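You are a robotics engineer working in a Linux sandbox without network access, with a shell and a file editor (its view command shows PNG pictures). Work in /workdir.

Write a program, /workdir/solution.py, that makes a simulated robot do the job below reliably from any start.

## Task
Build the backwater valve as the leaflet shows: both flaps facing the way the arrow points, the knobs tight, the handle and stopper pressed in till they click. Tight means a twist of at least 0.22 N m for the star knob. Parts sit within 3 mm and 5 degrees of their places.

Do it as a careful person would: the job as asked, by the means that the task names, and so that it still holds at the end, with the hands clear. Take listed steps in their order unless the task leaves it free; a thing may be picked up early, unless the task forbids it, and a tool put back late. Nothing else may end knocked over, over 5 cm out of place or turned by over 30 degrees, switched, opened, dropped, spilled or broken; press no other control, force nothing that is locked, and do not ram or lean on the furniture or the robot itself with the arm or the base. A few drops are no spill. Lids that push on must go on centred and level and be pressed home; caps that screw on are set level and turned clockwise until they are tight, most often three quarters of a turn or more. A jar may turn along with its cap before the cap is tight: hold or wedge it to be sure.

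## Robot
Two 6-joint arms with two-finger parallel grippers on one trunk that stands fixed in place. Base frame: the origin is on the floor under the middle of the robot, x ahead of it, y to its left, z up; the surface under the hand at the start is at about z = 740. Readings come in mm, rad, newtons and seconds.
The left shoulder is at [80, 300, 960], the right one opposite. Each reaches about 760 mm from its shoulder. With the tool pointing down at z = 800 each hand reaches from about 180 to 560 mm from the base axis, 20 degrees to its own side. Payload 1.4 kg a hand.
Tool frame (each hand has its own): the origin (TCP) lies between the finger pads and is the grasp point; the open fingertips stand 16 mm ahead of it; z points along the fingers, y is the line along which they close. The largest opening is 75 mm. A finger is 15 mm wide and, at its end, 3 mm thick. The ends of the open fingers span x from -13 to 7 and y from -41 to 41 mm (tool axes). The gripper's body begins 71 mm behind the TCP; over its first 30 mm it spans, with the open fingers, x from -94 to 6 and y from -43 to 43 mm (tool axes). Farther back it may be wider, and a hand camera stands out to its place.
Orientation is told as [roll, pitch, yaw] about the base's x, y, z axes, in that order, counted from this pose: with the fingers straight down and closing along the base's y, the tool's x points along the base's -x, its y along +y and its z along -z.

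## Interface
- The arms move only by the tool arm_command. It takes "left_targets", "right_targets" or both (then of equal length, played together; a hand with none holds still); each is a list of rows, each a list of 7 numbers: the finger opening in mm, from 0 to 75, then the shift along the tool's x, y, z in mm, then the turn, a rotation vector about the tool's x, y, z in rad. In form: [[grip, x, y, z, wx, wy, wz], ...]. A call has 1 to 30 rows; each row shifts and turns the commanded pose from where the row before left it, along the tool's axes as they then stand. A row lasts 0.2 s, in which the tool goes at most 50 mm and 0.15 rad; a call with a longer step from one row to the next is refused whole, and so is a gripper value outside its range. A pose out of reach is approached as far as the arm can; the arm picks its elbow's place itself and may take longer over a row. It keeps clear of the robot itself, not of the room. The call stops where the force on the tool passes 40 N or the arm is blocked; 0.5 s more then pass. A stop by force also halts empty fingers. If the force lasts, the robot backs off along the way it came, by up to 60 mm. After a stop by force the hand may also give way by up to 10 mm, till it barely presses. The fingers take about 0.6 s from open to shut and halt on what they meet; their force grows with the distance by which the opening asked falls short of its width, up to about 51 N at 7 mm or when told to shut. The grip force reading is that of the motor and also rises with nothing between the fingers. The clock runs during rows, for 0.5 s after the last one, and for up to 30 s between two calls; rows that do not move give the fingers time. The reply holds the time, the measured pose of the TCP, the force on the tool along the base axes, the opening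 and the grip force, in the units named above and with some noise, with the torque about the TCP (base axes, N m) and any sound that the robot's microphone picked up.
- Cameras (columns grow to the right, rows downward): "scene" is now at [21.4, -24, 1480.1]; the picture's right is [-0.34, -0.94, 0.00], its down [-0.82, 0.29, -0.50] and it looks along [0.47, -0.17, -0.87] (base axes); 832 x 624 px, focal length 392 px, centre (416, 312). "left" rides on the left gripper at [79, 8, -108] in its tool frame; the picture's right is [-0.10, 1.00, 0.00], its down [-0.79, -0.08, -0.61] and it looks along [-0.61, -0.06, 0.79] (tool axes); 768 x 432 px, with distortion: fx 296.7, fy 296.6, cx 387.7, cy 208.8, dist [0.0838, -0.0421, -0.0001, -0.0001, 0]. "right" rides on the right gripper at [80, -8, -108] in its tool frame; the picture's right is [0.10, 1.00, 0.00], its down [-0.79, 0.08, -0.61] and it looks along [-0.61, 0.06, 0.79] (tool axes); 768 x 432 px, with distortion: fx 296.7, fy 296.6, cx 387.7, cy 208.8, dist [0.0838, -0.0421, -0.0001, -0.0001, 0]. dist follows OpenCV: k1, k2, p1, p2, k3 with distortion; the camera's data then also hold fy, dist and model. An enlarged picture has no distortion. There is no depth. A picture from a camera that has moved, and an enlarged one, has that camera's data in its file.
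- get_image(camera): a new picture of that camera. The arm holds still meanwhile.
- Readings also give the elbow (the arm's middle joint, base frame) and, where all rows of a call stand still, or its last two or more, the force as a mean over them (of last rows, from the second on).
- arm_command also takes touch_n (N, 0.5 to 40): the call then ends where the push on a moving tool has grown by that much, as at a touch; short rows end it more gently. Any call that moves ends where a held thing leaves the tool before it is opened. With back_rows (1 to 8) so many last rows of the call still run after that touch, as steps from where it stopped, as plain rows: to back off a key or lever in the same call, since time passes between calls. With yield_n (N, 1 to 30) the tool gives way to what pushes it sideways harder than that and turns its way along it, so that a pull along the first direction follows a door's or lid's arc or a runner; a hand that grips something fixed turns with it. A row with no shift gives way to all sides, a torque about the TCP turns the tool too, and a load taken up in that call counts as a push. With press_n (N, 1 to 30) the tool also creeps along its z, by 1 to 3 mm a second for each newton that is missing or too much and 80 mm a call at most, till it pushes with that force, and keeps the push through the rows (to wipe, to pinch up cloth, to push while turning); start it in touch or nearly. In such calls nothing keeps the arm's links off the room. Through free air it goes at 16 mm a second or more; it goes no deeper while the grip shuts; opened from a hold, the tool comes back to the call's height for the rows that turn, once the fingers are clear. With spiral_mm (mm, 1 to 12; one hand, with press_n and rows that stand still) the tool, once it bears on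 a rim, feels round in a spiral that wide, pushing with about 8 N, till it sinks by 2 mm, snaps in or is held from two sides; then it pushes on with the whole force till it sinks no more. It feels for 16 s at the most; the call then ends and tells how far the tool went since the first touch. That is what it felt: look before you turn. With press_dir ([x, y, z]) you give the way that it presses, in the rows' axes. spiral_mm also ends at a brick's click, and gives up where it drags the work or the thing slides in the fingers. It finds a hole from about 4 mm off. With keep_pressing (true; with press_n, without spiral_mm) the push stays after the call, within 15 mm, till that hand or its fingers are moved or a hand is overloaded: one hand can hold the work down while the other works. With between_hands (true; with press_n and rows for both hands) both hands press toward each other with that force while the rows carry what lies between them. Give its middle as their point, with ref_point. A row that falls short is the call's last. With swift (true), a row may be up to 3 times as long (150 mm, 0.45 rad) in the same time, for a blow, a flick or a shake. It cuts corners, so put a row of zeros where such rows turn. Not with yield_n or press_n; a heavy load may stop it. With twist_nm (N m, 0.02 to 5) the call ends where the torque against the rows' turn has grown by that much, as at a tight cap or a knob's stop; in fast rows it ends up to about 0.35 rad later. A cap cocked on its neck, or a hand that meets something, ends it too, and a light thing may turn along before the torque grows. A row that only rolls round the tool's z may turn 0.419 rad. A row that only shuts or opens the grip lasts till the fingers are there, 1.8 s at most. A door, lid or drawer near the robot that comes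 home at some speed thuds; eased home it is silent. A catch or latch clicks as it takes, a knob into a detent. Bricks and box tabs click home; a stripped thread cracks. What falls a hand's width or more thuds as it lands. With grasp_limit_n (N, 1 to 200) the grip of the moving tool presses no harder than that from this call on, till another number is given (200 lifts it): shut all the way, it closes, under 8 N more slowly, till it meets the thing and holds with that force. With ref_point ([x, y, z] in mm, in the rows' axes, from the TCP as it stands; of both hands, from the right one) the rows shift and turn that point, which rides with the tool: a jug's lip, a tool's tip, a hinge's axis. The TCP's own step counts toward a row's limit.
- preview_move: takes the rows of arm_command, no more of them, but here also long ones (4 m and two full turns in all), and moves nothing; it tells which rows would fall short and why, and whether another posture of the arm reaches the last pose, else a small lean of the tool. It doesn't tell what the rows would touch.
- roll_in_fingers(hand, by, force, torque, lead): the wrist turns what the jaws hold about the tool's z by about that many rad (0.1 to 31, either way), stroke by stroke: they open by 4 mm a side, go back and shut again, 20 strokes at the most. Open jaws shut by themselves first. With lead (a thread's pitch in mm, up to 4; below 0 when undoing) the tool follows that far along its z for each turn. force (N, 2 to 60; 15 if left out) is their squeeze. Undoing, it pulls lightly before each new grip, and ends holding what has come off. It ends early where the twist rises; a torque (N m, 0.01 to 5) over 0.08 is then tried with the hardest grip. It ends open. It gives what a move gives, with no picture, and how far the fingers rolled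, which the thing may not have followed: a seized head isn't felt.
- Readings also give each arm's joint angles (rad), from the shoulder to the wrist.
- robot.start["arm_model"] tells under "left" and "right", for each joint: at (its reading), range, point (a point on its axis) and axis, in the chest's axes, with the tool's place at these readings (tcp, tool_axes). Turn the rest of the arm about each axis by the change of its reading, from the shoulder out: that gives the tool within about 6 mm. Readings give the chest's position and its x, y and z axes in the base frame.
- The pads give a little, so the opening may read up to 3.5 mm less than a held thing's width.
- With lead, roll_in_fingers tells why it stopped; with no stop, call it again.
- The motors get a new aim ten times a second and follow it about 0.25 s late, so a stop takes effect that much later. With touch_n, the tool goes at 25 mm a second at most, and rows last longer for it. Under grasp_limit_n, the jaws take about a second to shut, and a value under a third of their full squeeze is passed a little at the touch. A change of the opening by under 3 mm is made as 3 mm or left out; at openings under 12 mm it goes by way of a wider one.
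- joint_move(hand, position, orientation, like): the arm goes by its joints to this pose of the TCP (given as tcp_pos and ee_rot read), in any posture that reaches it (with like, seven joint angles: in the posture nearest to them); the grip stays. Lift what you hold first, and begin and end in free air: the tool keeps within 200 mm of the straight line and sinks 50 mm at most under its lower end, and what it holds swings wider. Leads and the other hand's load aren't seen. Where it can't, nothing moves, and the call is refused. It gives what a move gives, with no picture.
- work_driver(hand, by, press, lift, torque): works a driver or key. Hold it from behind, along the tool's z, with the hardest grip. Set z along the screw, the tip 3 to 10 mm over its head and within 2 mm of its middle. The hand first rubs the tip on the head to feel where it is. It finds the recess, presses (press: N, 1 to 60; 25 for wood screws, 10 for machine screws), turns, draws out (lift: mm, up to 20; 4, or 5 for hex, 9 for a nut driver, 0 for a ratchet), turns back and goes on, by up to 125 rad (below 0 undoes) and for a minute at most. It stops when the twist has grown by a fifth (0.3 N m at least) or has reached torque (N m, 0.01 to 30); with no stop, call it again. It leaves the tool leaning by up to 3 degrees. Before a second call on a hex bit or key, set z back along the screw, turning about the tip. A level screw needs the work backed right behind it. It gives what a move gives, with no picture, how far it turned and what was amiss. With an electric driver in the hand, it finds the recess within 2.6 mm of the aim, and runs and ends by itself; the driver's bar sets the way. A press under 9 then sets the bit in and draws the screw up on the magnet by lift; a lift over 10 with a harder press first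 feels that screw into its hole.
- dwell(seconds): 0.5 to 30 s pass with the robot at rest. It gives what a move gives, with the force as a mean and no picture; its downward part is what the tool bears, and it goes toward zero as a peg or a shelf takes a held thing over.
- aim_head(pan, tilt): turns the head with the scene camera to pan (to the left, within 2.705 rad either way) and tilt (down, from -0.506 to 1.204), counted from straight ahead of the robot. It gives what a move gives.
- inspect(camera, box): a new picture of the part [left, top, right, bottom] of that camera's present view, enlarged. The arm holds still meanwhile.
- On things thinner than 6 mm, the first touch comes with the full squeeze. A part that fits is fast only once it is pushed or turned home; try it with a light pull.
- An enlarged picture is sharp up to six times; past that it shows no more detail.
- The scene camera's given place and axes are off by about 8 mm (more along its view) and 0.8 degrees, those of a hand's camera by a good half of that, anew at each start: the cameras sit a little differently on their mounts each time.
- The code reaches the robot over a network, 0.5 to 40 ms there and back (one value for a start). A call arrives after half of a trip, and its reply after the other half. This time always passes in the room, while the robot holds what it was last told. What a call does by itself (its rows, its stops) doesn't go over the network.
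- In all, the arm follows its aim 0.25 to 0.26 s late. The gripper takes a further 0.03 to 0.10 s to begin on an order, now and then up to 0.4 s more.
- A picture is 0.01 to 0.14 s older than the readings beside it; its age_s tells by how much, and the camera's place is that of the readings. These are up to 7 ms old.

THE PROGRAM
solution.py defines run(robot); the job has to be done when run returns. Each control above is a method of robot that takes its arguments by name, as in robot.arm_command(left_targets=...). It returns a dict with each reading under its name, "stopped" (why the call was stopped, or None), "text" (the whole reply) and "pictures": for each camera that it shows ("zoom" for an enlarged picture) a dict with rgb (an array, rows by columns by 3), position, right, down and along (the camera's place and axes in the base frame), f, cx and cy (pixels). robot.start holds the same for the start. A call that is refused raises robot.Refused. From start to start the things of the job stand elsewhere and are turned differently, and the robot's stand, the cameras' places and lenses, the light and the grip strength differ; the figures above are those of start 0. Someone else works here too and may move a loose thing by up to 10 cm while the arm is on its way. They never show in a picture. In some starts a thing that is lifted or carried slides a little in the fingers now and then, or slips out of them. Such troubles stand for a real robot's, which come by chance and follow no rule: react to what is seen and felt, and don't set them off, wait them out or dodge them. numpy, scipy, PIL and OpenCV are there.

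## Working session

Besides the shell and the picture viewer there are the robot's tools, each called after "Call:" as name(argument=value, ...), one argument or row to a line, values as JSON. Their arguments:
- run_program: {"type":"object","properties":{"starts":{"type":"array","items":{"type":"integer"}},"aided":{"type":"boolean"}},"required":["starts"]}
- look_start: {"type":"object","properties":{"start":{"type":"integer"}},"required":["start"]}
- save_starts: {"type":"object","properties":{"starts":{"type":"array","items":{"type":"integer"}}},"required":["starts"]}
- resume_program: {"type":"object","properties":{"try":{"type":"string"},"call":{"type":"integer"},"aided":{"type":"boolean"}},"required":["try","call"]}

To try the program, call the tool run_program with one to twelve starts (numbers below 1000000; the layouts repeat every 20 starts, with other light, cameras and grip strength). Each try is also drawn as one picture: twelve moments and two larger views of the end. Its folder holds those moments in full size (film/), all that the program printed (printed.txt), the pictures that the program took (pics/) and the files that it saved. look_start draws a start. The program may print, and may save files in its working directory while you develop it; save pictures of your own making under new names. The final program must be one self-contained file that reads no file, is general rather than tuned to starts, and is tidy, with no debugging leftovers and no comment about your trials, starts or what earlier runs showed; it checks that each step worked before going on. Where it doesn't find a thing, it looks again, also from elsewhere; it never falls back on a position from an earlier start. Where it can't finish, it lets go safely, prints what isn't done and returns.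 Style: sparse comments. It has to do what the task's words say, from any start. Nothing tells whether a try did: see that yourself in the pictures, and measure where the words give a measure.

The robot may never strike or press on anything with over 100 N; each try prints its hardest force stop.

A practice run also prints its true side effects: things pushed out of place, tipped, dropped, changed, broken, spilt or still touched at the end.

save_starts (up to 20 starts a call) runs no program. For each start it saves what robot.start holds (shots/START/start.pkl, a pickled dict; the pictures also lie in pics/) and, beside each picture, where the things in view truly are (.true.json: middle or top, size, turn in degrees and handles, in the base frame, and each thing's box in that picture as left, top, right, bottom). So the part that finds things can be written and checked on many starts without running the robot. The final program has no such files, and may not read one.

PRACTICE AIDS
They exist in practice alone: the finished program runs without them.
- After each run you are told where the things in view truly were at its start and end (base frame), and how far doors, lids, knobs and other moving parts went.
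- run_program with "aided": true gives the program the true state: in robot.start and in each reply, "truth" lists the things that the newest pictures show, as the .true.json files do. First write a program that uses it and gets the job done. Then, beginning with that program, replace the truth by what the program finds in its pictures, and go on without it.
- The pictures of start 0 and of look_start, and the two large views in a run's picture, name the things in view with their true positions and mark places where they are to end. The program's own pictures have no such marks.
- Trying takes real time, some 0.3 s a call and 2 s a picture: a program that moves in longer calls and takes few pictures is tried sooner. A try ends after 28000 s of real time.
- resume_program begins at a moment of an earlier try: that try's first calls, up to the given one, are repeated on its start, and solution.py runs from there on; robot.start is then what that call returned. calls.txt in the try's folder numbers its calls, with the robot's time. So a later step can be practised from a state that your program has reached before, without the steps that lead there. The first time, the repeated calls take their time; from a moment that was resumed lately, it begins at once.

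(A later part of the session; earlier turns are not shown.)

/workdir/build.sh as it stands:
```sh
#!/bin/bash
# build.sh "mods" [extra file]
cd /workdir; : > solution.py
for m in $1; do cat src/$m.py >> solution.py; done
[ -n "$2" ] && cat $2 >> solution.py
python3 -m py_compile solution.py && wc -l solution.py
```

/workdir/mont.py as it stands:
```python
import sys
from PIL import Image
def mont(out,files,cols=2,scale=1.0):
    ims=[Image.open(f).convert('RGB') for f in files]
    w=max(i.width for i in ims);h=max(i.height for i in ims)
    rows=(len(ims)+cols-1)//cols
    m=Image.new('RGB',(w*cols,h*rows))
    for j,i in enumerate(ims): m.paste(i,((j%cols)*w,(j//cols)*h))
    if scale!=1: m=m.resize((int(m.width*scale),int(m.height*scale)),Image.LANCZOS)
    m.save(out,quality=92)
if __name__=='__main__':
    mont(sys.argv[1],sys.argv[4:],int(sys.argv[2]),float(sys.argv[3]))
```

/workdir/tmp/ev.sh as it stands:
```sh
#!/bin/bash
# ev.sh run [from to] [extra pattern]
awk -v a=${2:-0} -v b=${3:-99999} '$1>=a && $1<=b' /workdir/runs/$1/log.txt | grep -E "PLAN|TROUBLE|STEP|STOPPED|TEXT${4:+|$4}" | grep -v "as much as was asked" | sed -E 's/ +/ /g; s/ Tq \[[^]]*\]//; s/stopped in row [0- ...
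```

```bash
cd /workdir; cp final_056.py solution.py; W=210 tmp/ev.sh 062_start215 0 9999 "allowed|regard KNOB" | grep -v "torque grew" | grep -v "short by" | head -40; awk '$1>=735 && $1<=790' runs/062_start215/log.txt | grep -v "BARRED" | sed -E 's/ +/ /g' | cut -c1-200 | head -70
```

```text
 678 0s === STEP knob 3
 680 0s PLAN knob 3 0.6: (take right w37([4,1,9] 8)) put <-97.0,-77.0,18.0 y36 t0>
 693 1288s TROUBLE in grab : the right hand met something
 693 1288s TROUBLE in take : the right hand met something
 693 1288s TROUBLE in put : the right hand met something
 721 1304s PLAN knob 3 2.6: (take left w38([1,0,12] 52)) (lay <-197.5,-197.1,-150.0 y40 t0>) (take right w37([-3,-2,8] 0)) put <-97.0,-77.0,18.0 y180 t0>
 734 1345s TROUBLE in grab : the left hand met something
 734 1345s TROUBLE in take : the left hand met something
 734 1345s TROUBLE in put : the left hand met something
 759 1361s PLAN knob 3 3.5: (take right w38([3,0,14] 30)) (lay <298.1,127.1,-150.0 y-13 t0>) (take right w37([-3,3,8] 0)) put <-97.0,-77.0,18.0 y-108 t0>
 774 1408s ~ regard KNOB sup 0.89 n 113 moved [ 0.9 -0.1 -0.5 -0.9 1.6 -0.1]
 774 1408s ~ regard KNOB sup 0.89 n 114 moved [ 0.9 -0.1 -0.5 -1. 1.7 -0.1]
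 774 1408s PLAN knob 3 3.5: (lay <371.3,-47.3,-150.0 y155 t0>) (take right w37([4,0,8] 0)) put <-97.0,-77.0,18.0 y36 t0>
 779 1441s ~ regard KNOB sup 0.90 n 115 moved [-1. 0.4 -0.7 0.3 -0.8 -0.1]
 779 1441s ~ regard KNOB sup 0.90 n 116 moved [-0.9 0.4 -0.7 0.3 -1. -0. ]
 784 1447s PLAN knob 3 0.0: (take right w37([4,0,8] 0)) put <-97.0,-77.0,18.0 y36 t0>
 794 1459s ~ regard KNOB sup 0.82 n 113 moved [-1.3 -0.9 -1. -0.5 0.6 -1.5]
 794 1459s ~ regard KNOB sup 0.82 n 113 moved [-1.5 -1.1 -1.2 -0.7 0.8 -1.4]
 794 1459s PLAN knob 3 0.0: put <-97.0,-77.0,18.0 y36 t0>
 799 1487s ~ regard KNOB sup 0.80 n 98 moved [-0.3 1.4 -1. -0.4 0.2 -0.9]
 799 1487s ~ regard KNOB sup 0.80 n 98 moved [-0.3 1.5 -1.1 -0.3 0.1 -0.9]
 803 1490s ~ regard KNOB sup 0.79 n 97 moved [ 0. 0.2 -0.4 -0.1 0. -0.7]
 803 1490s ~ regard KNOB sup 0.79 n 97 moved [-0. 0.3 -0.5 0. 0. -0.7]
 807 1493s ~ regard KNOB sup 0.76 n 100 moved [ 0.1 -0.4 0.6 -0.6 -0.2 -0.9]
 807 1493s ~ regard KNOB sup 0.75 n 100 moved [ 0.2 -0.5 0.6 -0.7 -0.1 -1. ]
 735 1347s L glide <25.8,-203.9,-80.9 y-155 t127> 40 -> None | at [ 27. -203.5 -81. ] lag [-0.6 -1.2 -0. ] open 51.5 F [ 1. -2. -0.] 
 736 1348s L glide <8.9,-211.8,-66.0 y-155 t127> 40 -> None | at [ 10.1 -212.2 -66.5] lag [-1.2 -0.7 -0.5] open 51.5 F [ 0. -1. -1.] 
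 737 1350s L glide <-8.0,-220.5,-51.4 y-155 t127> 40 -> None | at [ -6.3 -220.3 -51.1] lag [-1. -1.4 0.4] open 51.5 F [ 1. -2. -1.] 
 738 1351s L glide <-24.3,-228.7,-35.9 y-154 t127> 40 -> None | at [ -21.5 -228.5 -35.8] lag [-1.9 -2.2 0.2] open 51.5 F [ 0. -2. -0.] 
 739 1352s L glide <-37.0,-225.6,-16.4 y-154 t127> 40 -> None | at [ -35.1 -226.4 -17.3] lag [-1.9 -0.8 -0.9] open 51.5 F [ 1. -1. 0.] 
 741 1361s L travel [ 1.2 -0.3 1.7 1.2 0. 0. ] -> None | at [-530.5 -842.8 197.4] lag [2.3 0.5 3.1] open 51.5 F [1. 1. 1.] 
 741 1361s clear_off right
 741 1361s clear_off left
 741 1361s clear_off right
 741 1361s locate knob 3 <-97.0,-77.0,15.0 y0 t0> [1.5 1.5 6. 0.01 0.01 0.3 ]
 741 1361s scan scene (knob 3 block)
 742 1361s review . (knob 3 block)
 742 1361s ~ review KNOB sup 0.00 n 0 moved [ 0. 0. 0. -0. 0. 0.]
 742 1361s guesses LEAFLET . -> (fit0.59/90) 
 742 1361s confirm leaflet LEAFLET scene fit0.59/90
 743 1361s ~ way LEAFLET sup 0.48 n 396 share [0.76 0. ] <299.8,412.2,-149.9 y0 t0>
 743 1361s rummage knob 3 scene .
 744 1361s ~ way KNOB sup 0.27 n 97 share [0.95 0.98] <347.2,212.8,-133.1 y20 t90>
 745 1361s ~ way KNOB sup 0.31 n 158 share [1. 1.] <305.4,131.3,-133.1 y-29 t90>
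 746 1361s ~ way KNOB sup 0.85 n 122 share [0.9 1. ] <54.1,-188.7,-150.0 y-5 t0>
 746 1361s `rummage -> knob 3 cpu 12.2
 746 1361s search (lid gasket steel gate black gate knob 1 knob 2 knob 3 knob 4)
 746 1361s `locate -> knob 3 cpu 13.3
 746 1361s put knob 3 ((0.00 (<-97.0,-77.0,40.0 y0 t0> <-97.0,-77.0,24.0 y0 t0> <-97.0,-77.0,18.0 y0 t0> <-97.0,-77.0,11.0 y0 t0> <-97.0,-77.0,11.0 y-9 t0> <-97.0,-77.0,11.0 y-18 t0> <-97.0,-77.0,11.0
 759 1361s allowed right [ 210. -346. 763.] [-0.14 -0.22 -0.97] room 11 right hand would fall short: row 1 (row 1: the arm would meet the robot's body; short by 65.0 mm and 0.401 rad; another posture 
 759 1361s PLAN knob 3 3.5 cpu 9.8: (take right w38([3,0,14] 30)) (lay <298.1,127.1,-150.0 y-13 t0>) (take right w37([-3,3,8] 0)) put <-97.0,-77.0,18.0 y-108 t0>
 759 1361s take knob 3 right w38([3,0,14] 30)
 759 1361s grab knob 3 right w38([3,0,14] 30)
 760 1386s R fingers 51.91 -> None | at [245.6 -77.9 198.1] lag [ 0. -0.1 0. ] open 50.4 F [ 0. -1. 0.] 
 762 1397s R travel <34.7,-186.8,-66.4 y-5 t150> -> None | at [ 34. -187.5 -64.9] lag [-0. 1. 1.5] open 50.4 F [ 1. 0. -1.] 
 763 1397s ~ spot KNOB sup 0.94 n 126 moved [-0.5 0.9 4.7 -1.2 -1.2 -0.3]
 763 1397s spot right knob 3 (8 8 4 0.05 0.05 0.10) -> <53.8,-189.2,-145.3 y-6 t2> 
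 764 1399s R glide <43.4,-188.8,-95.5 y-6 t150> 60 touch_n=14 -> None | at [ 43.4 -189. -93.8] lag [-0.1 0.2 1.7] open 50.4 F [ 0. 0. -1.] 
 764 1399s R settle <43.4,-188.8,-95.5 y-6 t150> 1.20 -> 0.89 | at [ 43.4 -189. -93.8] lag [-0.1 0.1 0.9] open 50.4 F [ 0. 0. -1.] 
 765 1399s ~ spot KNOB sup 0.94 n 123 moved [ 0.1 0.3 -1.2 -1.9 1.1 -0.1]
 765 1399s spot right knob 3 (8 8 4 0.05 0.05 0.10) -> <53.9,-189.2,-146.5 y-6 t3> 
 766 1401s R glide <49.0,-189.7,-121.1 y-7 t148> 25 touch_n=14 -> None | at [ 47.7 -189.9 -119.5] lag [0.8 1. 1.5] open 50.4 F [-1. -0. 0.] 
 770 1405s R settle <49.0,-189.7,-121.1 y-7 t148> 1.20 -> 1.30 | at [ 49.9 -190.5 -120.5] lag [-0.6 -0. 0.3] open 50.4 F [0. 1. 2.] 
 771 1406s R fingers 0 -> None | at [ 49.3 -190.1 -120.6] lag [0.1 0.1 0.2] open 37.4 F [-1. -1. 3.] 
 771 1406s clasp right knob 3 w38([3,0,14] 30) -> None | at [ 49.3 -190.1 -120.6] lag [0.1 0.1 0.2] open 37.4 F [-1. -1. 3.] 
 771 1406s `grab -> True 
 772 1408s R glide <49.3,-190.1,-90.6 y-7 t148> 50 -> None | at [ 46.6 -188.1 -94.9] lag [ 3.2 0.5 -4.4] open 37.4 F [ 1. -0. -0.] 
 773 1408s R settle <49.3,-190.1,-90.6 y-7 t148> 4 tries=2 -> 1.65 | at [ 48.5 -188.9 -89.3] lag [ 0.7 -0.1 0.7] open 37.4 F [-1. -1. 0.] 
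 774 1408s ~ regard KNOB sup 0.89 n 113 moved [ 0.9 -0.1 -0.5 -0.9 1.6 -0.1]
 774 1408s ~ regard KNOB sup 0.89 n 114 moved [ 0.9 -0.1 -0.5 -1. 1.7 -0.1]
 774 1408s PLAN knob 3 3.5 cpu 1.8: (lay <371.3,-47.3,-150.0 y155 t0>) (take right w37([4,0,8] 0)) put <-97.0,-77.0,18.0 y36 t0>
 774 1408s lay right <371.3,-47.3,-150.0 y155 t0>
 774 1408s ROUTE fallback
 778 1441s R travel <374.0,-47.8,-93.3 y155 t152> -> None | at [375.9 -48.2 -92.2] lag [-1.6 -1. 1. ] open 37.4 F [0. 1. 1.] cpu 6.6
 779 1441s ~ regard KNOB sup 0.90 n 115 moved [-1. 0.4 -0.7 0.3 -0.8 -0.1]
 779 1441s ~ regard KNOB sup 0.90 n 116 moved [-0.9 0.4 -0.7 0.3 -1. -0. ]
 780 1443s R glide <374.0,-47.8,-115.1 y155 t151> 40 touch_n=14 -> None | at [ 376.1 -49.2 -113.7] lag [-2.4 -0.5 1.4] open 37.4 F [ 0. -0. -0.] 
 781 1444s STOPPED stopped in row 5 (right hand): the force on the tool changed by as much as was asked; the commanded pose now lies on the row's line, as far along as the tool got
 781 1444s R glide <374.0,-47.8,-126.1 y155 t151> 12 touch_n=6 -> stopped in row 5 (right hand): the force on the tool changed by as much as was asked; the | at [ 374.4 -48.2 -116. ] lag [-0.5 -0.1 0.
 782 1445s R fingers 54.90 -> None | at [ 374.6 -48.6 -116.1] lag [-1. 0.1 -0.1] open 54.3 F [ 1. 0. -1.] 
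 783 1447s R glide <386.2,-54.2,-67.8 y155 t150> -> None | at [385.9 -54.7 -70.8] lag [-0.1 0.6 -3.1] open 54.3 F [-0. 1. -1.] 
 784 1447s ~ spot KNOB sup 0.72 n 122 moved [-1.7 -0.6 1.6 0.3 -0.1 -1.1]
 784 1447s spot right knob 3 (8 8 2.50 0.01 0.01 0.10) -> <372.9,-48.1,-148.4 y154 t0> 
 784 1447s PLAN knob 3 0.0 cpu 0.0: (take right w37([4,0,8] 0)) put <-97.0,-77.0,18.0 y36 t0>
 784 1447s take knob 3 right w37([4,0,8] 0)
 784 1447s grab knob 3 right w37([4,0,8] 0)
 785 1448s R fingers 50.60 -> None | at [386.3 -54.4 -69.2] lag [-0.2 0.1 -1.5] open 50.4 F [0. 2. 0.] 
 786 1451s R travel <369.4,-46.1,-66.4 y172 t180> -> None | at [368.7 -45.9 -66.6] lag [ 0.6 0.5 -0.1] open 50.4 F [ 0. -1. -0.] 
 787 1451s ~ spot KNOB sup 0.78 n 151 moved [ 1.4 -1.2 3.1 0.2 -0.1 0.5]
 787 1451s spot right knob 3 (8 8 2.50 0.01 0.01 0.10) -> <372.7,-46.3,-145.4 y154 t1> 
 788 1454s R glide <369.2,-44.3,-98.3 y172 t179> 60 touch_n=14 -> None | at [368.4 -45. -97.1] lag [0.1 1.1 1.2] open 50.4 F [-0. -0. 0.] 
 789 1454s R settle <369.2,-44.3,-98.3 y172 t179> 1.20 -> 0.89 | at [369.1 -43.6 -99.2] lag [ 0.3 -0.2 -0.4] open 50.4 F [-0. 1. -0.] 
 790 1454s ~ spot KNOB sup 0.80 n 152 moved [-0.2 0.3 -0.8 0.1 0.2 -0.1]
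 790 1454s spot right knob 3 (8 8 2.50 0.01 0.01 0.10) -> <372.7,-46.7,-146.2 y154 t1> 
```

```bash
cd /workdir; awk '$1>=722 && $1<=734' runs/062_start215/log.txt | grep -v "BARRED" | sed -E 's/ +/ /g' | cut -c1-210 | head -24; ./build.sh "geo vis parts hand way arm sur plan act job"; cp solution.py final_063.py; rm -rf src_063; cp -r src src_063; md5sum solution.py; python3 -m pyflakes solution.py 2>&1 | head; python3 -c "import ast;ast.parse(open('solution.py').read())"; diff final_056.py solution.py | grep -c '^[<>]'; grep -n "open(\|pickle\|DEV" solution.py | head
```

```text
 722 1328s L fingers 51.77 -> None | at [-528.9 -844.4 195.6] lag [-0.5 -0.2 0.2] open 51.5 F [-0. 0. 0.] 
 724 1338s L travel <20.8,-204.6,-75.3 y-155 t128> -> None | at [ 23. -204.1 -72. ] lag [-1.2 -1.9 3.4] open 51.5 F [-1. 2. -0.] 
 725 1338s ~ spot KNOB sup 0.75 n 148 moved [-2.1 -0.7 3.6 -0.5 0.2 -0.3]
 725 1338s spot left knob 3 (8 8 4 0.05 0.05 0.10) -> <56.2,-189.7,-146.4 y-5 t0> 
 726 1340s L glide <36.7,-199.1,-103.2 y-155 t127> 60 touch_n=14 -> None | at [ 36.9 -200.5 -98.3] lag [-1.1 0.9 4.9] open 51.5 F [-1. 1. 1.] 
 727 1341s L settle <36.7,-199.1,-103.2 y-155 t127> 1.20 -> 0.84 | at [ 36.8 -199.4 -101.7] lag [-0.1 0.1 0.8] open 51.5 F [-0. -0. 1.] 
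 728 1341s ~ spot KNOB sup 0.56 n 136 moved [ 0.4 1.2 0.8 0.9 -1.4 -1.3]
 728 1341s spot left knob 3 (8 8 4 0.05 0.05 0.10) -> <54.6,-190.1,-145.6 y-7 t1> 
 729 1342s TEXT left hand out of reach, approached as far as the arm can: row 1 (row 1: the arm would meet the robot's body; short by 5.0 mm and 0.0 rad)
 729 1342s L glide <45.7,-194.8,-124.5 y-158 t128> 25 touch_n=14 -> None | at [ 37.5 -198.9 -102.3] lag [0. 0. 0.] open 51.5 F [-1. 1. 1.] 
 730 1342s TEXT left hand out of reach, approached as far as the arm can: row 1 (row 1: the arm would meet the robot's body; short by 24.0 mm and 0.035 rad)
 731 1343s TEXT left hand out of reach, approached as far as the arm can: row 1 (row 1: the arm would meet the robot's body; short by 17.0 mm and 0.017 rad)
 732 1344s TEXT left hand out of reach, approached as far as the arm can: row 1 (row 1: the arm would meet the robot's body; short by 17.0 mm and 0.017 rad)
 733 1344s TEXT left hand out of reach, approached as far as the arm can: row 1 (row 1: the arm would meet the robot's body; short by 16.0 mm and 0.017 rad)
 733 1344s L settle <45.7,-194.8,-124.5 y-158 t128> 1.20 -> 14.50 | at [ 37.6 -198.9 -102.3] lag [ 1.5 4.4 11. ] open 51.5 F [-1. 2. -0.] 
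 734 1345s L glide <36.8,-199.4,-101.7 y-155 t127> -> None | at [ 35.9 -199.3 -103.3] lag [ 0.7 0.5 -1.6] open 51.5 F [-0. -1. -0.] 
 734 1345s TROUBLE in grab : the left hand met something
 734 1345s TROUBLE in take : the left hand met something
 734 1345s TROUBLE in put : the left hand met something
 734 1345s recover
 734 1345s clear_off left
2959 solution.py
00a70b84b947404c23270f3b115ce85e  solution.py
python3.13: No module named pyflakes
30
```

Call:
run_program(
  starts=[220,221,222,223,224,225],
)

```text
start 220: the program ran to its end; ended at 2389 s after 1196 calls; force stops 0; side effects: none; picture: runs/063_start220/film.png
truly, at the start (base frame, mm): steel flap gate middle [507.0, 26.0, 815.0], turned 149.0 degrees; black flap gate middle [567.0, -10.0, 815.0], turned 149.0 degrees; lid gasket middle [316.0, -26.0, 757.0], turned -89.0 degrees; backwater valve lid middle [491.0, -680.0, 758.0], turned -89.0 degrees; star knob middle [324.0, -227.0, 753.0], turned 170.0 degrees; star knob middle [346.0, -496.0, 753.0], turned -99.0 degrees; star knob middle [633.0, -273.0, 753.0], turned 78.0 degrees; star knob middle [340.0, -401.0, 753.0], turned -122.0 degrees; locking handle middle [270.0, -476.0, 752.0], turned -80.0 degrees; gasket rest middle [316.0, -26.0, 748.0], turned -89.0 degrees; lever block middle [315.0, -590.0, 757.0], turned -90.0 degrees; gate rack middle [541.0, 6.0, 762.0], turned -31.0 degrees
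truly, at the end (base frame, mm): steel flap gate middle [470.0, -297.0, 823.0], turned -90.0 degrees; black flap gate middle [470.0, -367.0, 823.0], turned -90.0 degrees; lid gasket middle [471.0, -341.0, 891.0], turned -90.0 degrees; backwater valve lid middle [469.0, -341.0, 911.0], turned -90.0 degrees; star knob middle [392.0, -436.0, 914.0], turned 142.0 degrees; star knob middle [547.0, -438.0, 914.0], turned -102.0 degrees; star knob middle [547.0, -244.0, 914.0], turned -110.0 degrees; star knob middle [394.0, -244.0, 914.0], turned -67.0 degrees; locking handle middle [469.0, -399.0, 912.0], turned 90.0 degrees; test stopper middle [469.0, -277.0, 917.0], turned -42.0 degrees; lever block middle [316.0, -573.0, 757.0], turned -91.0 degrees
the knob 1 was not gripped; trying again
the knob 1 is not where it should be; trying again
no way found to bring the knob 1 to its place; trying again
the knob 1 was not gripped; trying again
no way found to bring the knob 1 to its place; trying again
The knob 1 holds 0.33 N m.
The knob 2 holds 0.32 N m.
The knob 3 holds 0.39 N m.
the knob 4 is not where it should be; trying again
The knob 4 holds 0.33 N m.
The valve is built.

start 221: the program ran to its end; ended at 2102 s after 1203 calls; force stops 0; side effects: none; picture: runs/063_start221/film.png
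truly, at the start (base frame, mm): steel flap gate middle [682.0, 186.0, 815.0], turned 166.0 degrees; black flap gate middle [749.0, 169.0, 815.0], turned 166.0 degrees; lid gasket middle [492.0, 208.0, 757.0], turned -87.0 degrees; backwater valve lid middle [588.0, -475.0, 758.0], turned -177.0 degrees; star knob middle [379.0, -66.0, 753.0], turned -54.0 degrees; star knob middle [345.0, -141.0, 753.0], turned 150.0 degrees; star knob middle [410.0, -425.0, 753.0], turned -139.0 degrees; star knob middle [440.0, -189.0, 753.0], turned 155.0 degrees; locking handle middle [450.0, -280.0, 769.0], turned -72.0 degrees; test stopper middle [406.0, -558.0, 756.0], turned 105.0 degrees; gasket rest middle [492.0, 208.0, 748.0], turned -87.0 degrees; lever block middle [415.0, -340.0, 757.0], turned -90.0 degrees; gate rack middle [720.0, 176.0, 762.0], turned -14.0 degrees
truly, at the end (base frame, mm): steel flap gate middle [571.0, -48.0, 823.0], turned -90.0 degrees; lid gasket middle [570.0, -90.0, 891.0], turned -90.0 degrees; backwater valve lid middle [570.0, -89.0, 911.0], turned -90.0 degrees; star knob middle [494.0, 8.0, 914.0], turned 46.0 degrees; star knob middle [492.0, -186.0, 914.0], turned 155.0 degrees; star knob middle [647.0, -188.0, 914.0], turned -94.0 degrees; star knob middle [646.0, 7.0, 914.0], turned 176.0 degrees; locking handle middle [570.0, -147.0, 912.0], turned -89.0 degrees; test stopper middle [569.0, -25.0, 917.0], turned -127.0 degrees
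The knob 1 holds 0.40 N m.
The knob 2 holds 0.31 N m.
The knob 3 holds 0.35 N m.
The knob 4 holds 0.38 N m.
The valve is built.

start 222: the program ran to its end; ended at 1958 s after 1046 calls; force stops 0; side effects: none; picture: runs/063_start222/film.png
truly, at the start (base frame, mm): steel flap gate middle [567.0, 204.0, 815.0], turned -178.0 degrees; black flap gate middle [637.0, 206.0, 815.0], turned -178.0 degrees; lid gasket middle [404.0, 229.0, 757.0], turned -90.0 degrees; backwater valve lid middle [600.0, -415.0, 758.0], turned 85.0 degrees; star knob middle [350.0, 65.0, 753.0], turned 76.0 degrees; star knob middle [357.0, -31.0, 753.0], turned 53.0 degrees; star knob middle [398.0, -177.0, 753.0], turned 10.0 degrees; star knob middle [416.0, 48.0, 753.0], turned -129.0 degrees; locking handle middle [481.0, -221.0, 752.0], turned -95.0 degrees; test stopper middle [434.0, -75.0, 756.0], turned -91.0 degrees; lever block middle [415.0, -290.0, 757.0], turned -90.0 degrees; gasket rest middle [404.0, 229.0, 748.0], turned -90.0 degrees; gate rack middle [607.0, 205.0, 762.0], turned 2.0 degrees
truly, at the end (base frame, mm): black flap gate middle [570.0, -68.0, 823.0], turned -90.0 degrees; lid gasket middle [570.0, -40.0, 891.0], turned -90.0 degrees; backwater valve lid middle [571.0, -40.0, 911.0], turned -90.0 degrees; star knob middle [492.0, -136.0, 914.0], turned 153.0 degrees; star knob middle [494.0, 58.0, 914.0], turned 46.0 degrees; star knob middle [646.0, -136.0, 914.0], turned 123.0 degrees; star knob middle [647.0, 56.0, 914.0], turned -86.0 degrees; locking handle middle [571.0, -98.0, 912.0], turned 91.0 degrees; test stopper middle [570.0, 24.0, 917.0], turned -80.0 degrees
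The knob 1 holds 0.39 N m.
The knob 2 holds 0.37 N m.
The knob 3 holds 0.38 N m.
The knob 4 holds 0.41 N m.
The valve is built.

start 223: the program ran to its end; ended at 402 s after 177 calls; force stops 0; side effects: none; picture: runs/063_start223/film.png
truly, at the start (base frame, mm): steel flap gate middle [721.0, 319.0, 815.0], turned 150.0 degrees; black flap gate middle [782.0, 285.0, 815.0], turned 150.0 degrees; lid gasket middle [436.0, 358.0, 757.0], turned -99.0 degrees; backwater valve lid middle [599.0, -301.0, 758.0], turned -96.0 degrees; star knob middle [411.0, -15.0, 753.0], turned 117.0 degrees; star knob middle [408.0, 188.0, 753.0], turned -29.0 degrees; star knob middle [342.0, -120.0, 753.0], turned -77.0 degrees; star knob middle [374.0, 76.0, 753.0], turned -25.0 degrees; locking handle middle [365.0, -343.0, 752.0], turned 123.0 degrees; test stopper middle [448.0, -371.0, 756.0], turned -13.0 degrees; lever block middle [415.0, -240.0, 757.0], turned -90.0 degrees; gasket rest middle [436.0, 358.0, 748.0], turned -99.0 degrees; gate rack middle [756.0, 300.0, 762.0], turned -30.0 degrees
truly, at the end (base frame, mm): steel flap gate middle [570.0, 53.0, 823.0], turned -90.0 degrees; black flap gate middle [872.0, 388.0, 748.0], turned 148.0 degrees; lid gasket middle [436.0, 358.0, 757.0], turned -99.0 degrees; backwater valve lid middle [599.0, -301.0, 758.0], turned -96.0 degrees; star knob middle [411.0, -15.0, 753.0], turned 117.0 degrees; star knob middle [408.0, 188.0, 753.0], turned -29.0 degrees; star knob middle [342.0, -120.0, 753.0], turned -77.0 degrees; star knob middle [374.0, 76.0, 753.0], turned -25.0 degrees; locking handle middle [365.0, -343.0, 752.0], turned 123.0 degrees; test stopper middle [448.0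, -371.0, 756.0], turned -13.0 degrees
the black gate slipped out of the fingers; trying again
no way found to press on the black gate; trying again
no way found to press on the black gate; trying again
no way found to press on the black gate; trying again
no way found to press on the black gate; trying again
no way found to press on the black gate; trying again
no way found to press on the black gate; trying again
no way found to press on the black gate; trying again
no way found to press on the black gate; trying again
no way found to press on the black gate; trying again
no way found to press on the black gate; trying again
Stopped: no way found to press on the black gate. Not done: black gate, gasket, lid, knob 1, knob 2, knob 3, knob 4, handle, stopper.

start 224: the program ran to its end; ended at 2409 s after 1218 calls; force stops 2, the hardest at 46 N; side effects: none; picture: runs/063_start224/film.png
truly, at the start (base frame, mm): steel flap gate middle [273.0, 640.0, 815.0], turned -157.0 degrees; black flap gate middle [338.0, 668.0, 815.0], turned -157.0 degrees; lid gasket middle [155.0, 467.0, 757.0], turned -27.0 degrees; backwater valve lid middle [672.0, 136.0, 758.0], turned 129.0 degrees; star knob middle [530.0, 551.0, 753.0], turned 12.0 degrees; star knob middle [441.0, 176.0, 753.0], turned 56.0 degrees; star knob middle [344.0, 135.0, 753.0], turned -94.0 degrees; star knob middle [264.0, 307.0, 753.0], turned 86.0 degrees; locking handle middle [459.0, 26.0, 752.0], turned -146.0 degrees; test stopper middle [621.0, -30.0, 756.0], turned 175.0 degrees; gate rack middle [310.0, 656.0, 762.0], turned 23.0 degrees; gasket rest middle [155.0, 467.0, 748.0], turned -27.0 degrees; lever block middle [499.0, 88.0, 757.0], turned -45.0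 degrees
truly, at the end (base frame, mm): backwater valve lid middle [432.0, 376.0, 911.0], turned -45.0 degrees; star knob middle [417.0, 497.0, 914.0], turned -118.0 degrees; star knob middle [556.0, 361.0, 914.0], turned 26.0 degrees; star knob middle [446.0, 253.0, 914.0], turned 67.0 degrees; star knob middle [307.0, 389.0, 914.0], turned -173.0 degrees; locking handle middle [473.0, 335.0, 912.0], turned 134.0 degrees; test stopper middle [386.0, 421.0, 917.0], turned -129.0 degrees; gasket rest middle [155.0, 467.0, 748.0], turned -27.0 degrees; gate rack middle [283.0, 665.0, 762.0], turned 19.0 degrees
the left arm was stopped on its way: stopped in row 11 (left hand): the force on the tool passed its limit at 46 N (the readings are from after the stop); the commanded pose is now the measured one; trying again
no way found to bring the lid to its place; trying again
the lid is not where it should be; trying again
the lid is not where it should be; trying again
no way found to bring the lid to its place; trying again
the lid is not where it should be; trying again
the lid is not where it should be; trying again
no way found to bring the lid to its place; trying again
The knob 1 holds 0.44 N m.
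The knob 2 holds 0.30 N m.
The knob 3 holds 0.32 N m.
The knob 4 holds 0.42 N m.
The valve is built.

start 225: the program ran to its end; ended at 2119 s after 1189 calls; force stops 0; side effects: none; picture: runs/063_start225/film.png
truly, at the start (base frame, mm): steel flap gate middle [705.0, 171.0, 815.0], turned 176.0 degrees; black flap gate middle [775.0, 165.0, 815.0], turned 176.0 degrees; lid gasket middle [472.0, 269.0, 757.0], turned -125.0 degrees; backwater valve lid middle [589.0, -345.0, 758.0], turned -85.0 degrees; star knob middle [438.0, 7.0, 753.0], turned 137.0 degrees; star knob middle [363.0, 49.0, 753.0], turned 168.0 degrees; star knob middle [384.0, -67.0, 753.0], turned -121.0 degrees; star knob middle [395.0, -482.0, 753.0], turned 6.0 degrees; locking handle middle [355.0, -208.0, 752.0], turned 153.0 degrees; test stopper middle [446.0, -192.0, 756.0], turned -176.0 degrees; lever block middle [415.0, -290.0, 757.0], turned -90.0 degrees; gasket rest middle [472.0, 269.0, 748.0], turned -125.0 degrees; gate rack middle [745.0, 168.0, 762.0], turned -4.0 degrees
truly, at the end (base frame, mm): steel flap gate middle [569.0, 2.0, 823.0], turned -90.0 degrees; black flap gate middle [570.0, -68.0, 823.0], turned -90.0 degrees; lid gasket middle [570.0, -40.0, 891.0], turned -90.0 degrees; backwater valve lid middle [571.0, -41.0, 911.0], turned -90.0 degrees; star knob middle [646.0, 57.0, 914.0], turned 177.0 degrees; star knob middle [493.0, -138.0, 914.0], turned -99.0 degrees; star knob middle [494.0, 56.0, 914.0], turned -26.0 degrees; star knob middle [646.0, -136.0, 914.0], turned 128.0 degrees; locking handle middle [571.0, -99.0, 912.0], turned 90.0 degrees; test stopper middle [571.0, 23.0, 917.0], turned -153.0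 degrees
The knob 1 holds 0.38 N m.
The knob 2 holds 0.32 N m.
The knob 3 holds 0.43 N m.
The knob 4 holds 0.43 N m.
The valve is built.
```

```bash
cd /workdir; cat runs/063_start224/calls.txt | grep -v -E "s (arm_command|inspect|get_image)$" | head; ls runs/063_start223/pics | grep png | sort -n | tail -32 | tr '\n' ' '; echo; ls runs/063_start224/pics | grep png | sort -n | awk -F_ '$1>170 && $1<420' | tr '\n' ' '
```

```text
126_zoom.png 139_zoom.png 140_zoom.png 144_zoom.png 145_zoom.png 150_zoom.png 151_zoom.png 154_zoom.png 155_zoom.png 162_zoom.png 163_zoom.png 170_zoom.png 171_scene.png 172_scene.png 175_zoom.png 179_zoom.png 185_zoom.png 190_zoom.png 193_zoom.png 198_zoom.png 200_scene.png 201_zoom.png 202_scene.png 203_scene.png 204_scene.png 205_scene.png 206_scene.png 207_scene.png 208_scene.png 209_scene.png 210_scene.png 211_scene.png 
175_zoom.png 176_zoom.png 192_zoom.png 193_zoom.png 200_zoom.png 201_scene.png 202_scene.png 205_zoom.png 209_zoom.png 214_zoom.png 218_zoom.png 221_zoom.png 227_zoom.png 233_left.png 234_zoom.png 237_left.png 238_zoom.png 241_left.png 242_zoom.png 244_left.png 245_zoom.png 251_left.png 252_zoom.png 253_zoom.png 260_zoom.png 261_scene.png 262_scene.png 266_left.png 269_left.png 272_left.png 276_left.png 282_left.png 287_left.png 292_left.png 295_zoom.png 298_zoom.png 304_zoom.png 308_zoom.png 309_left.png 313_left.png 316_scene.png 323_zoom.png 326_zoom.png 329_zoom.png 331_scene.png 334_zoom.png 335_left.png 336_left.png 337_zoom.png 339_zoom.png 341_zoom.png 345_zoom.png 347_scene.png 350_left.png 351_left.png 352_zoom.png 353_zoom.png 355_zoom.png 357_zoom.png 360_zoom.png 363_scene.png 364_zoom.png 367_zoom.png 375_zoom.png 377_zoom.png 381_zoom.png 384_scene.png 387_left.png 388_left.png 389_zoom.png 390_zoom.png 392_zoom.png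 394_zoom.png 398_zoom.png 402_scene.png 405_zoom.png 406_left.png 407_left.png 409_scene.png 412_zoom.png 419_zoom.png 
```

View /workdir/runs/063_start223/film.png

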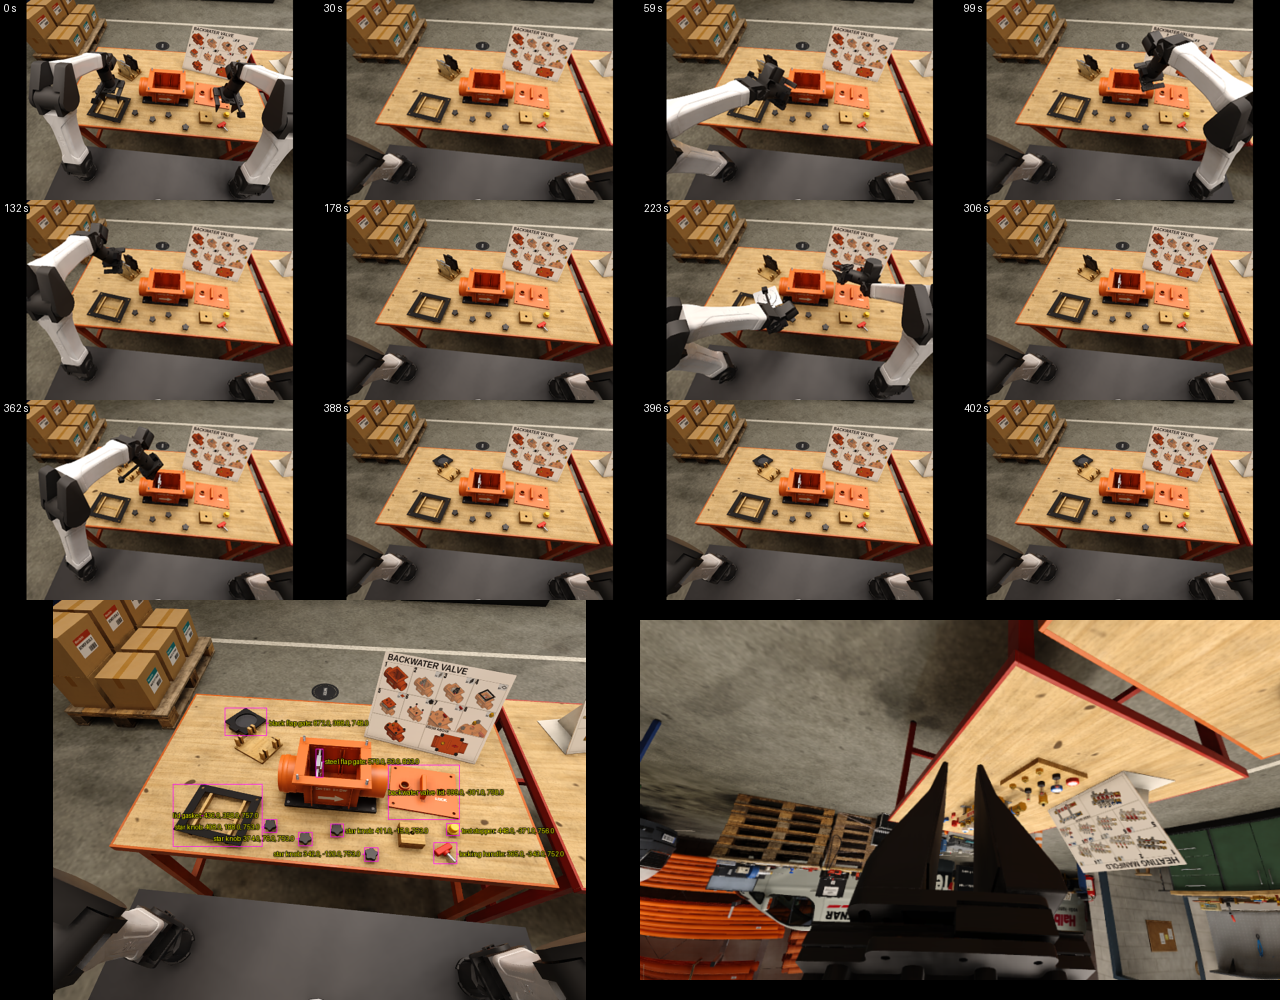

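View /workdir/runs/063_start224/film.png

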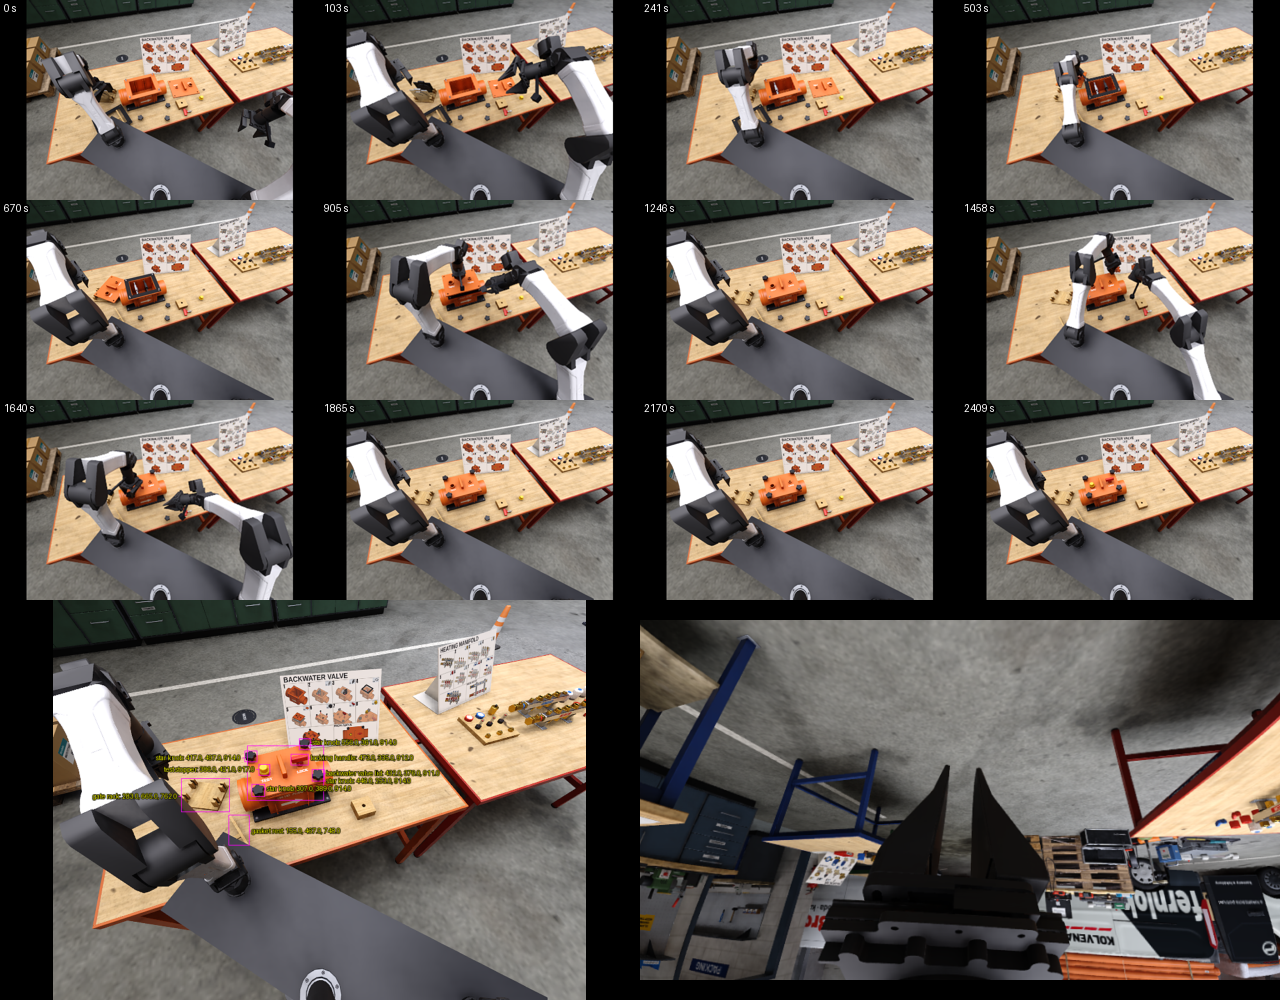

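```bash
cd /workdir; grep -H "^Stopped" runs/0{3[3-9],4,5,6}*/printed.txt | sed 's/. Not done.*//; s/runs\///; s/\/printed.txt//' | cut -c1-150; python3 mont.py tmp/m1.png 4 0.42 runs/063_start223/pics/{175_zoom,179_zoom,185_zoom,190_zoom,193_zoom,198_zoom,200_scene,201_zoom}.png runs/063_start224/pics/{262_scene,266_left,269_left,272_left,276_left,282_left,287_left,292_left,295_zoom,298_zoom,304_zoom,316_scene}.png; awk '$1>=140 && $1<=170' runs/063_start223/calls.txt | awk '{printf "%s:%s:%s ", $1, $2, substr($4,1,3)}'; echo; awk '$1>=228 && $1<=275' runs/063_start224/calls.txt | awk '{printf "%s:%s:%s ", $1, $2, substr($4,1,3)}'
```

```text
036_start63:Stopped: the knob 2 was not found
039_start81:Stopped: the lid was not found
047_start88:Stopped: no way found to press on the knob 1
056_start215:Stopped: the right hand met something
056_start219:Stopped: the stopper was not found
057_start215:Stopped: the right hand met something
063_start223:Stopped: no way found to press on the black gate
140:305.9:get 141:305.9:get 142:310.1:arm 143:316.1:arm 144:316.1:ins 145:318.3:arm 146:319.2:arm 147:320.1:arm 148:320.2:ins 149:322.1:arm 150:323.7:arm 151:325.7:arm 152:326.6:arm 153:326.6:ins 154:333.0:arm 155:334.1:arm 156:340.7:arm 157:340.8:ins 158:347.7:arm 159:348.6:arm 160:348.7:ins 161:355.4:arm 162:356.3:arm 163:362.3:arm 164:362.3:ins 165:368.2:arm 166:368.4:get 167:369.1:ins 168:377.1:get 169:379.8:get 170:382.6:get 
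228:428.9:get 229:430.8:arm 230:438.2:arm 231:439.7:arm 232:439.7:get 233:441.9:arm 234:442.8:arm 235:442.8:get 236:446.5:arm 237:450.2:arm 238:450.2:get 239:452.4:arm 240:453.4:arm 241:453.4:get 242:455.5:arm 243:456.4:arm 244:457.5:arm 245:458.8:arm 246:459.8:arm 247:459.8:get 248:471.3:arm 249:477.8:arm 250:483.7:arm 251:483.7:get 252:485.2:arm 253:486.9:arm 254:488.0:arm 255:489.5:arm 256:489.5:get 257:491.2:arm 258:497.9:arm 259:497.9:ins 260:500.3:arm 261:501.3:arm 262:501.3:ins 263:503.4:arm 264:504.5:arm 265:505.9:arm 266:506.8:arm 267:506.8:ins 268:515.6:arm 269:522.1:arm 270:524.6:arm 271:524.6:ins 272:525.0:get 273:535.2:arm 274:539.7:arm 275:539.7:get 
```

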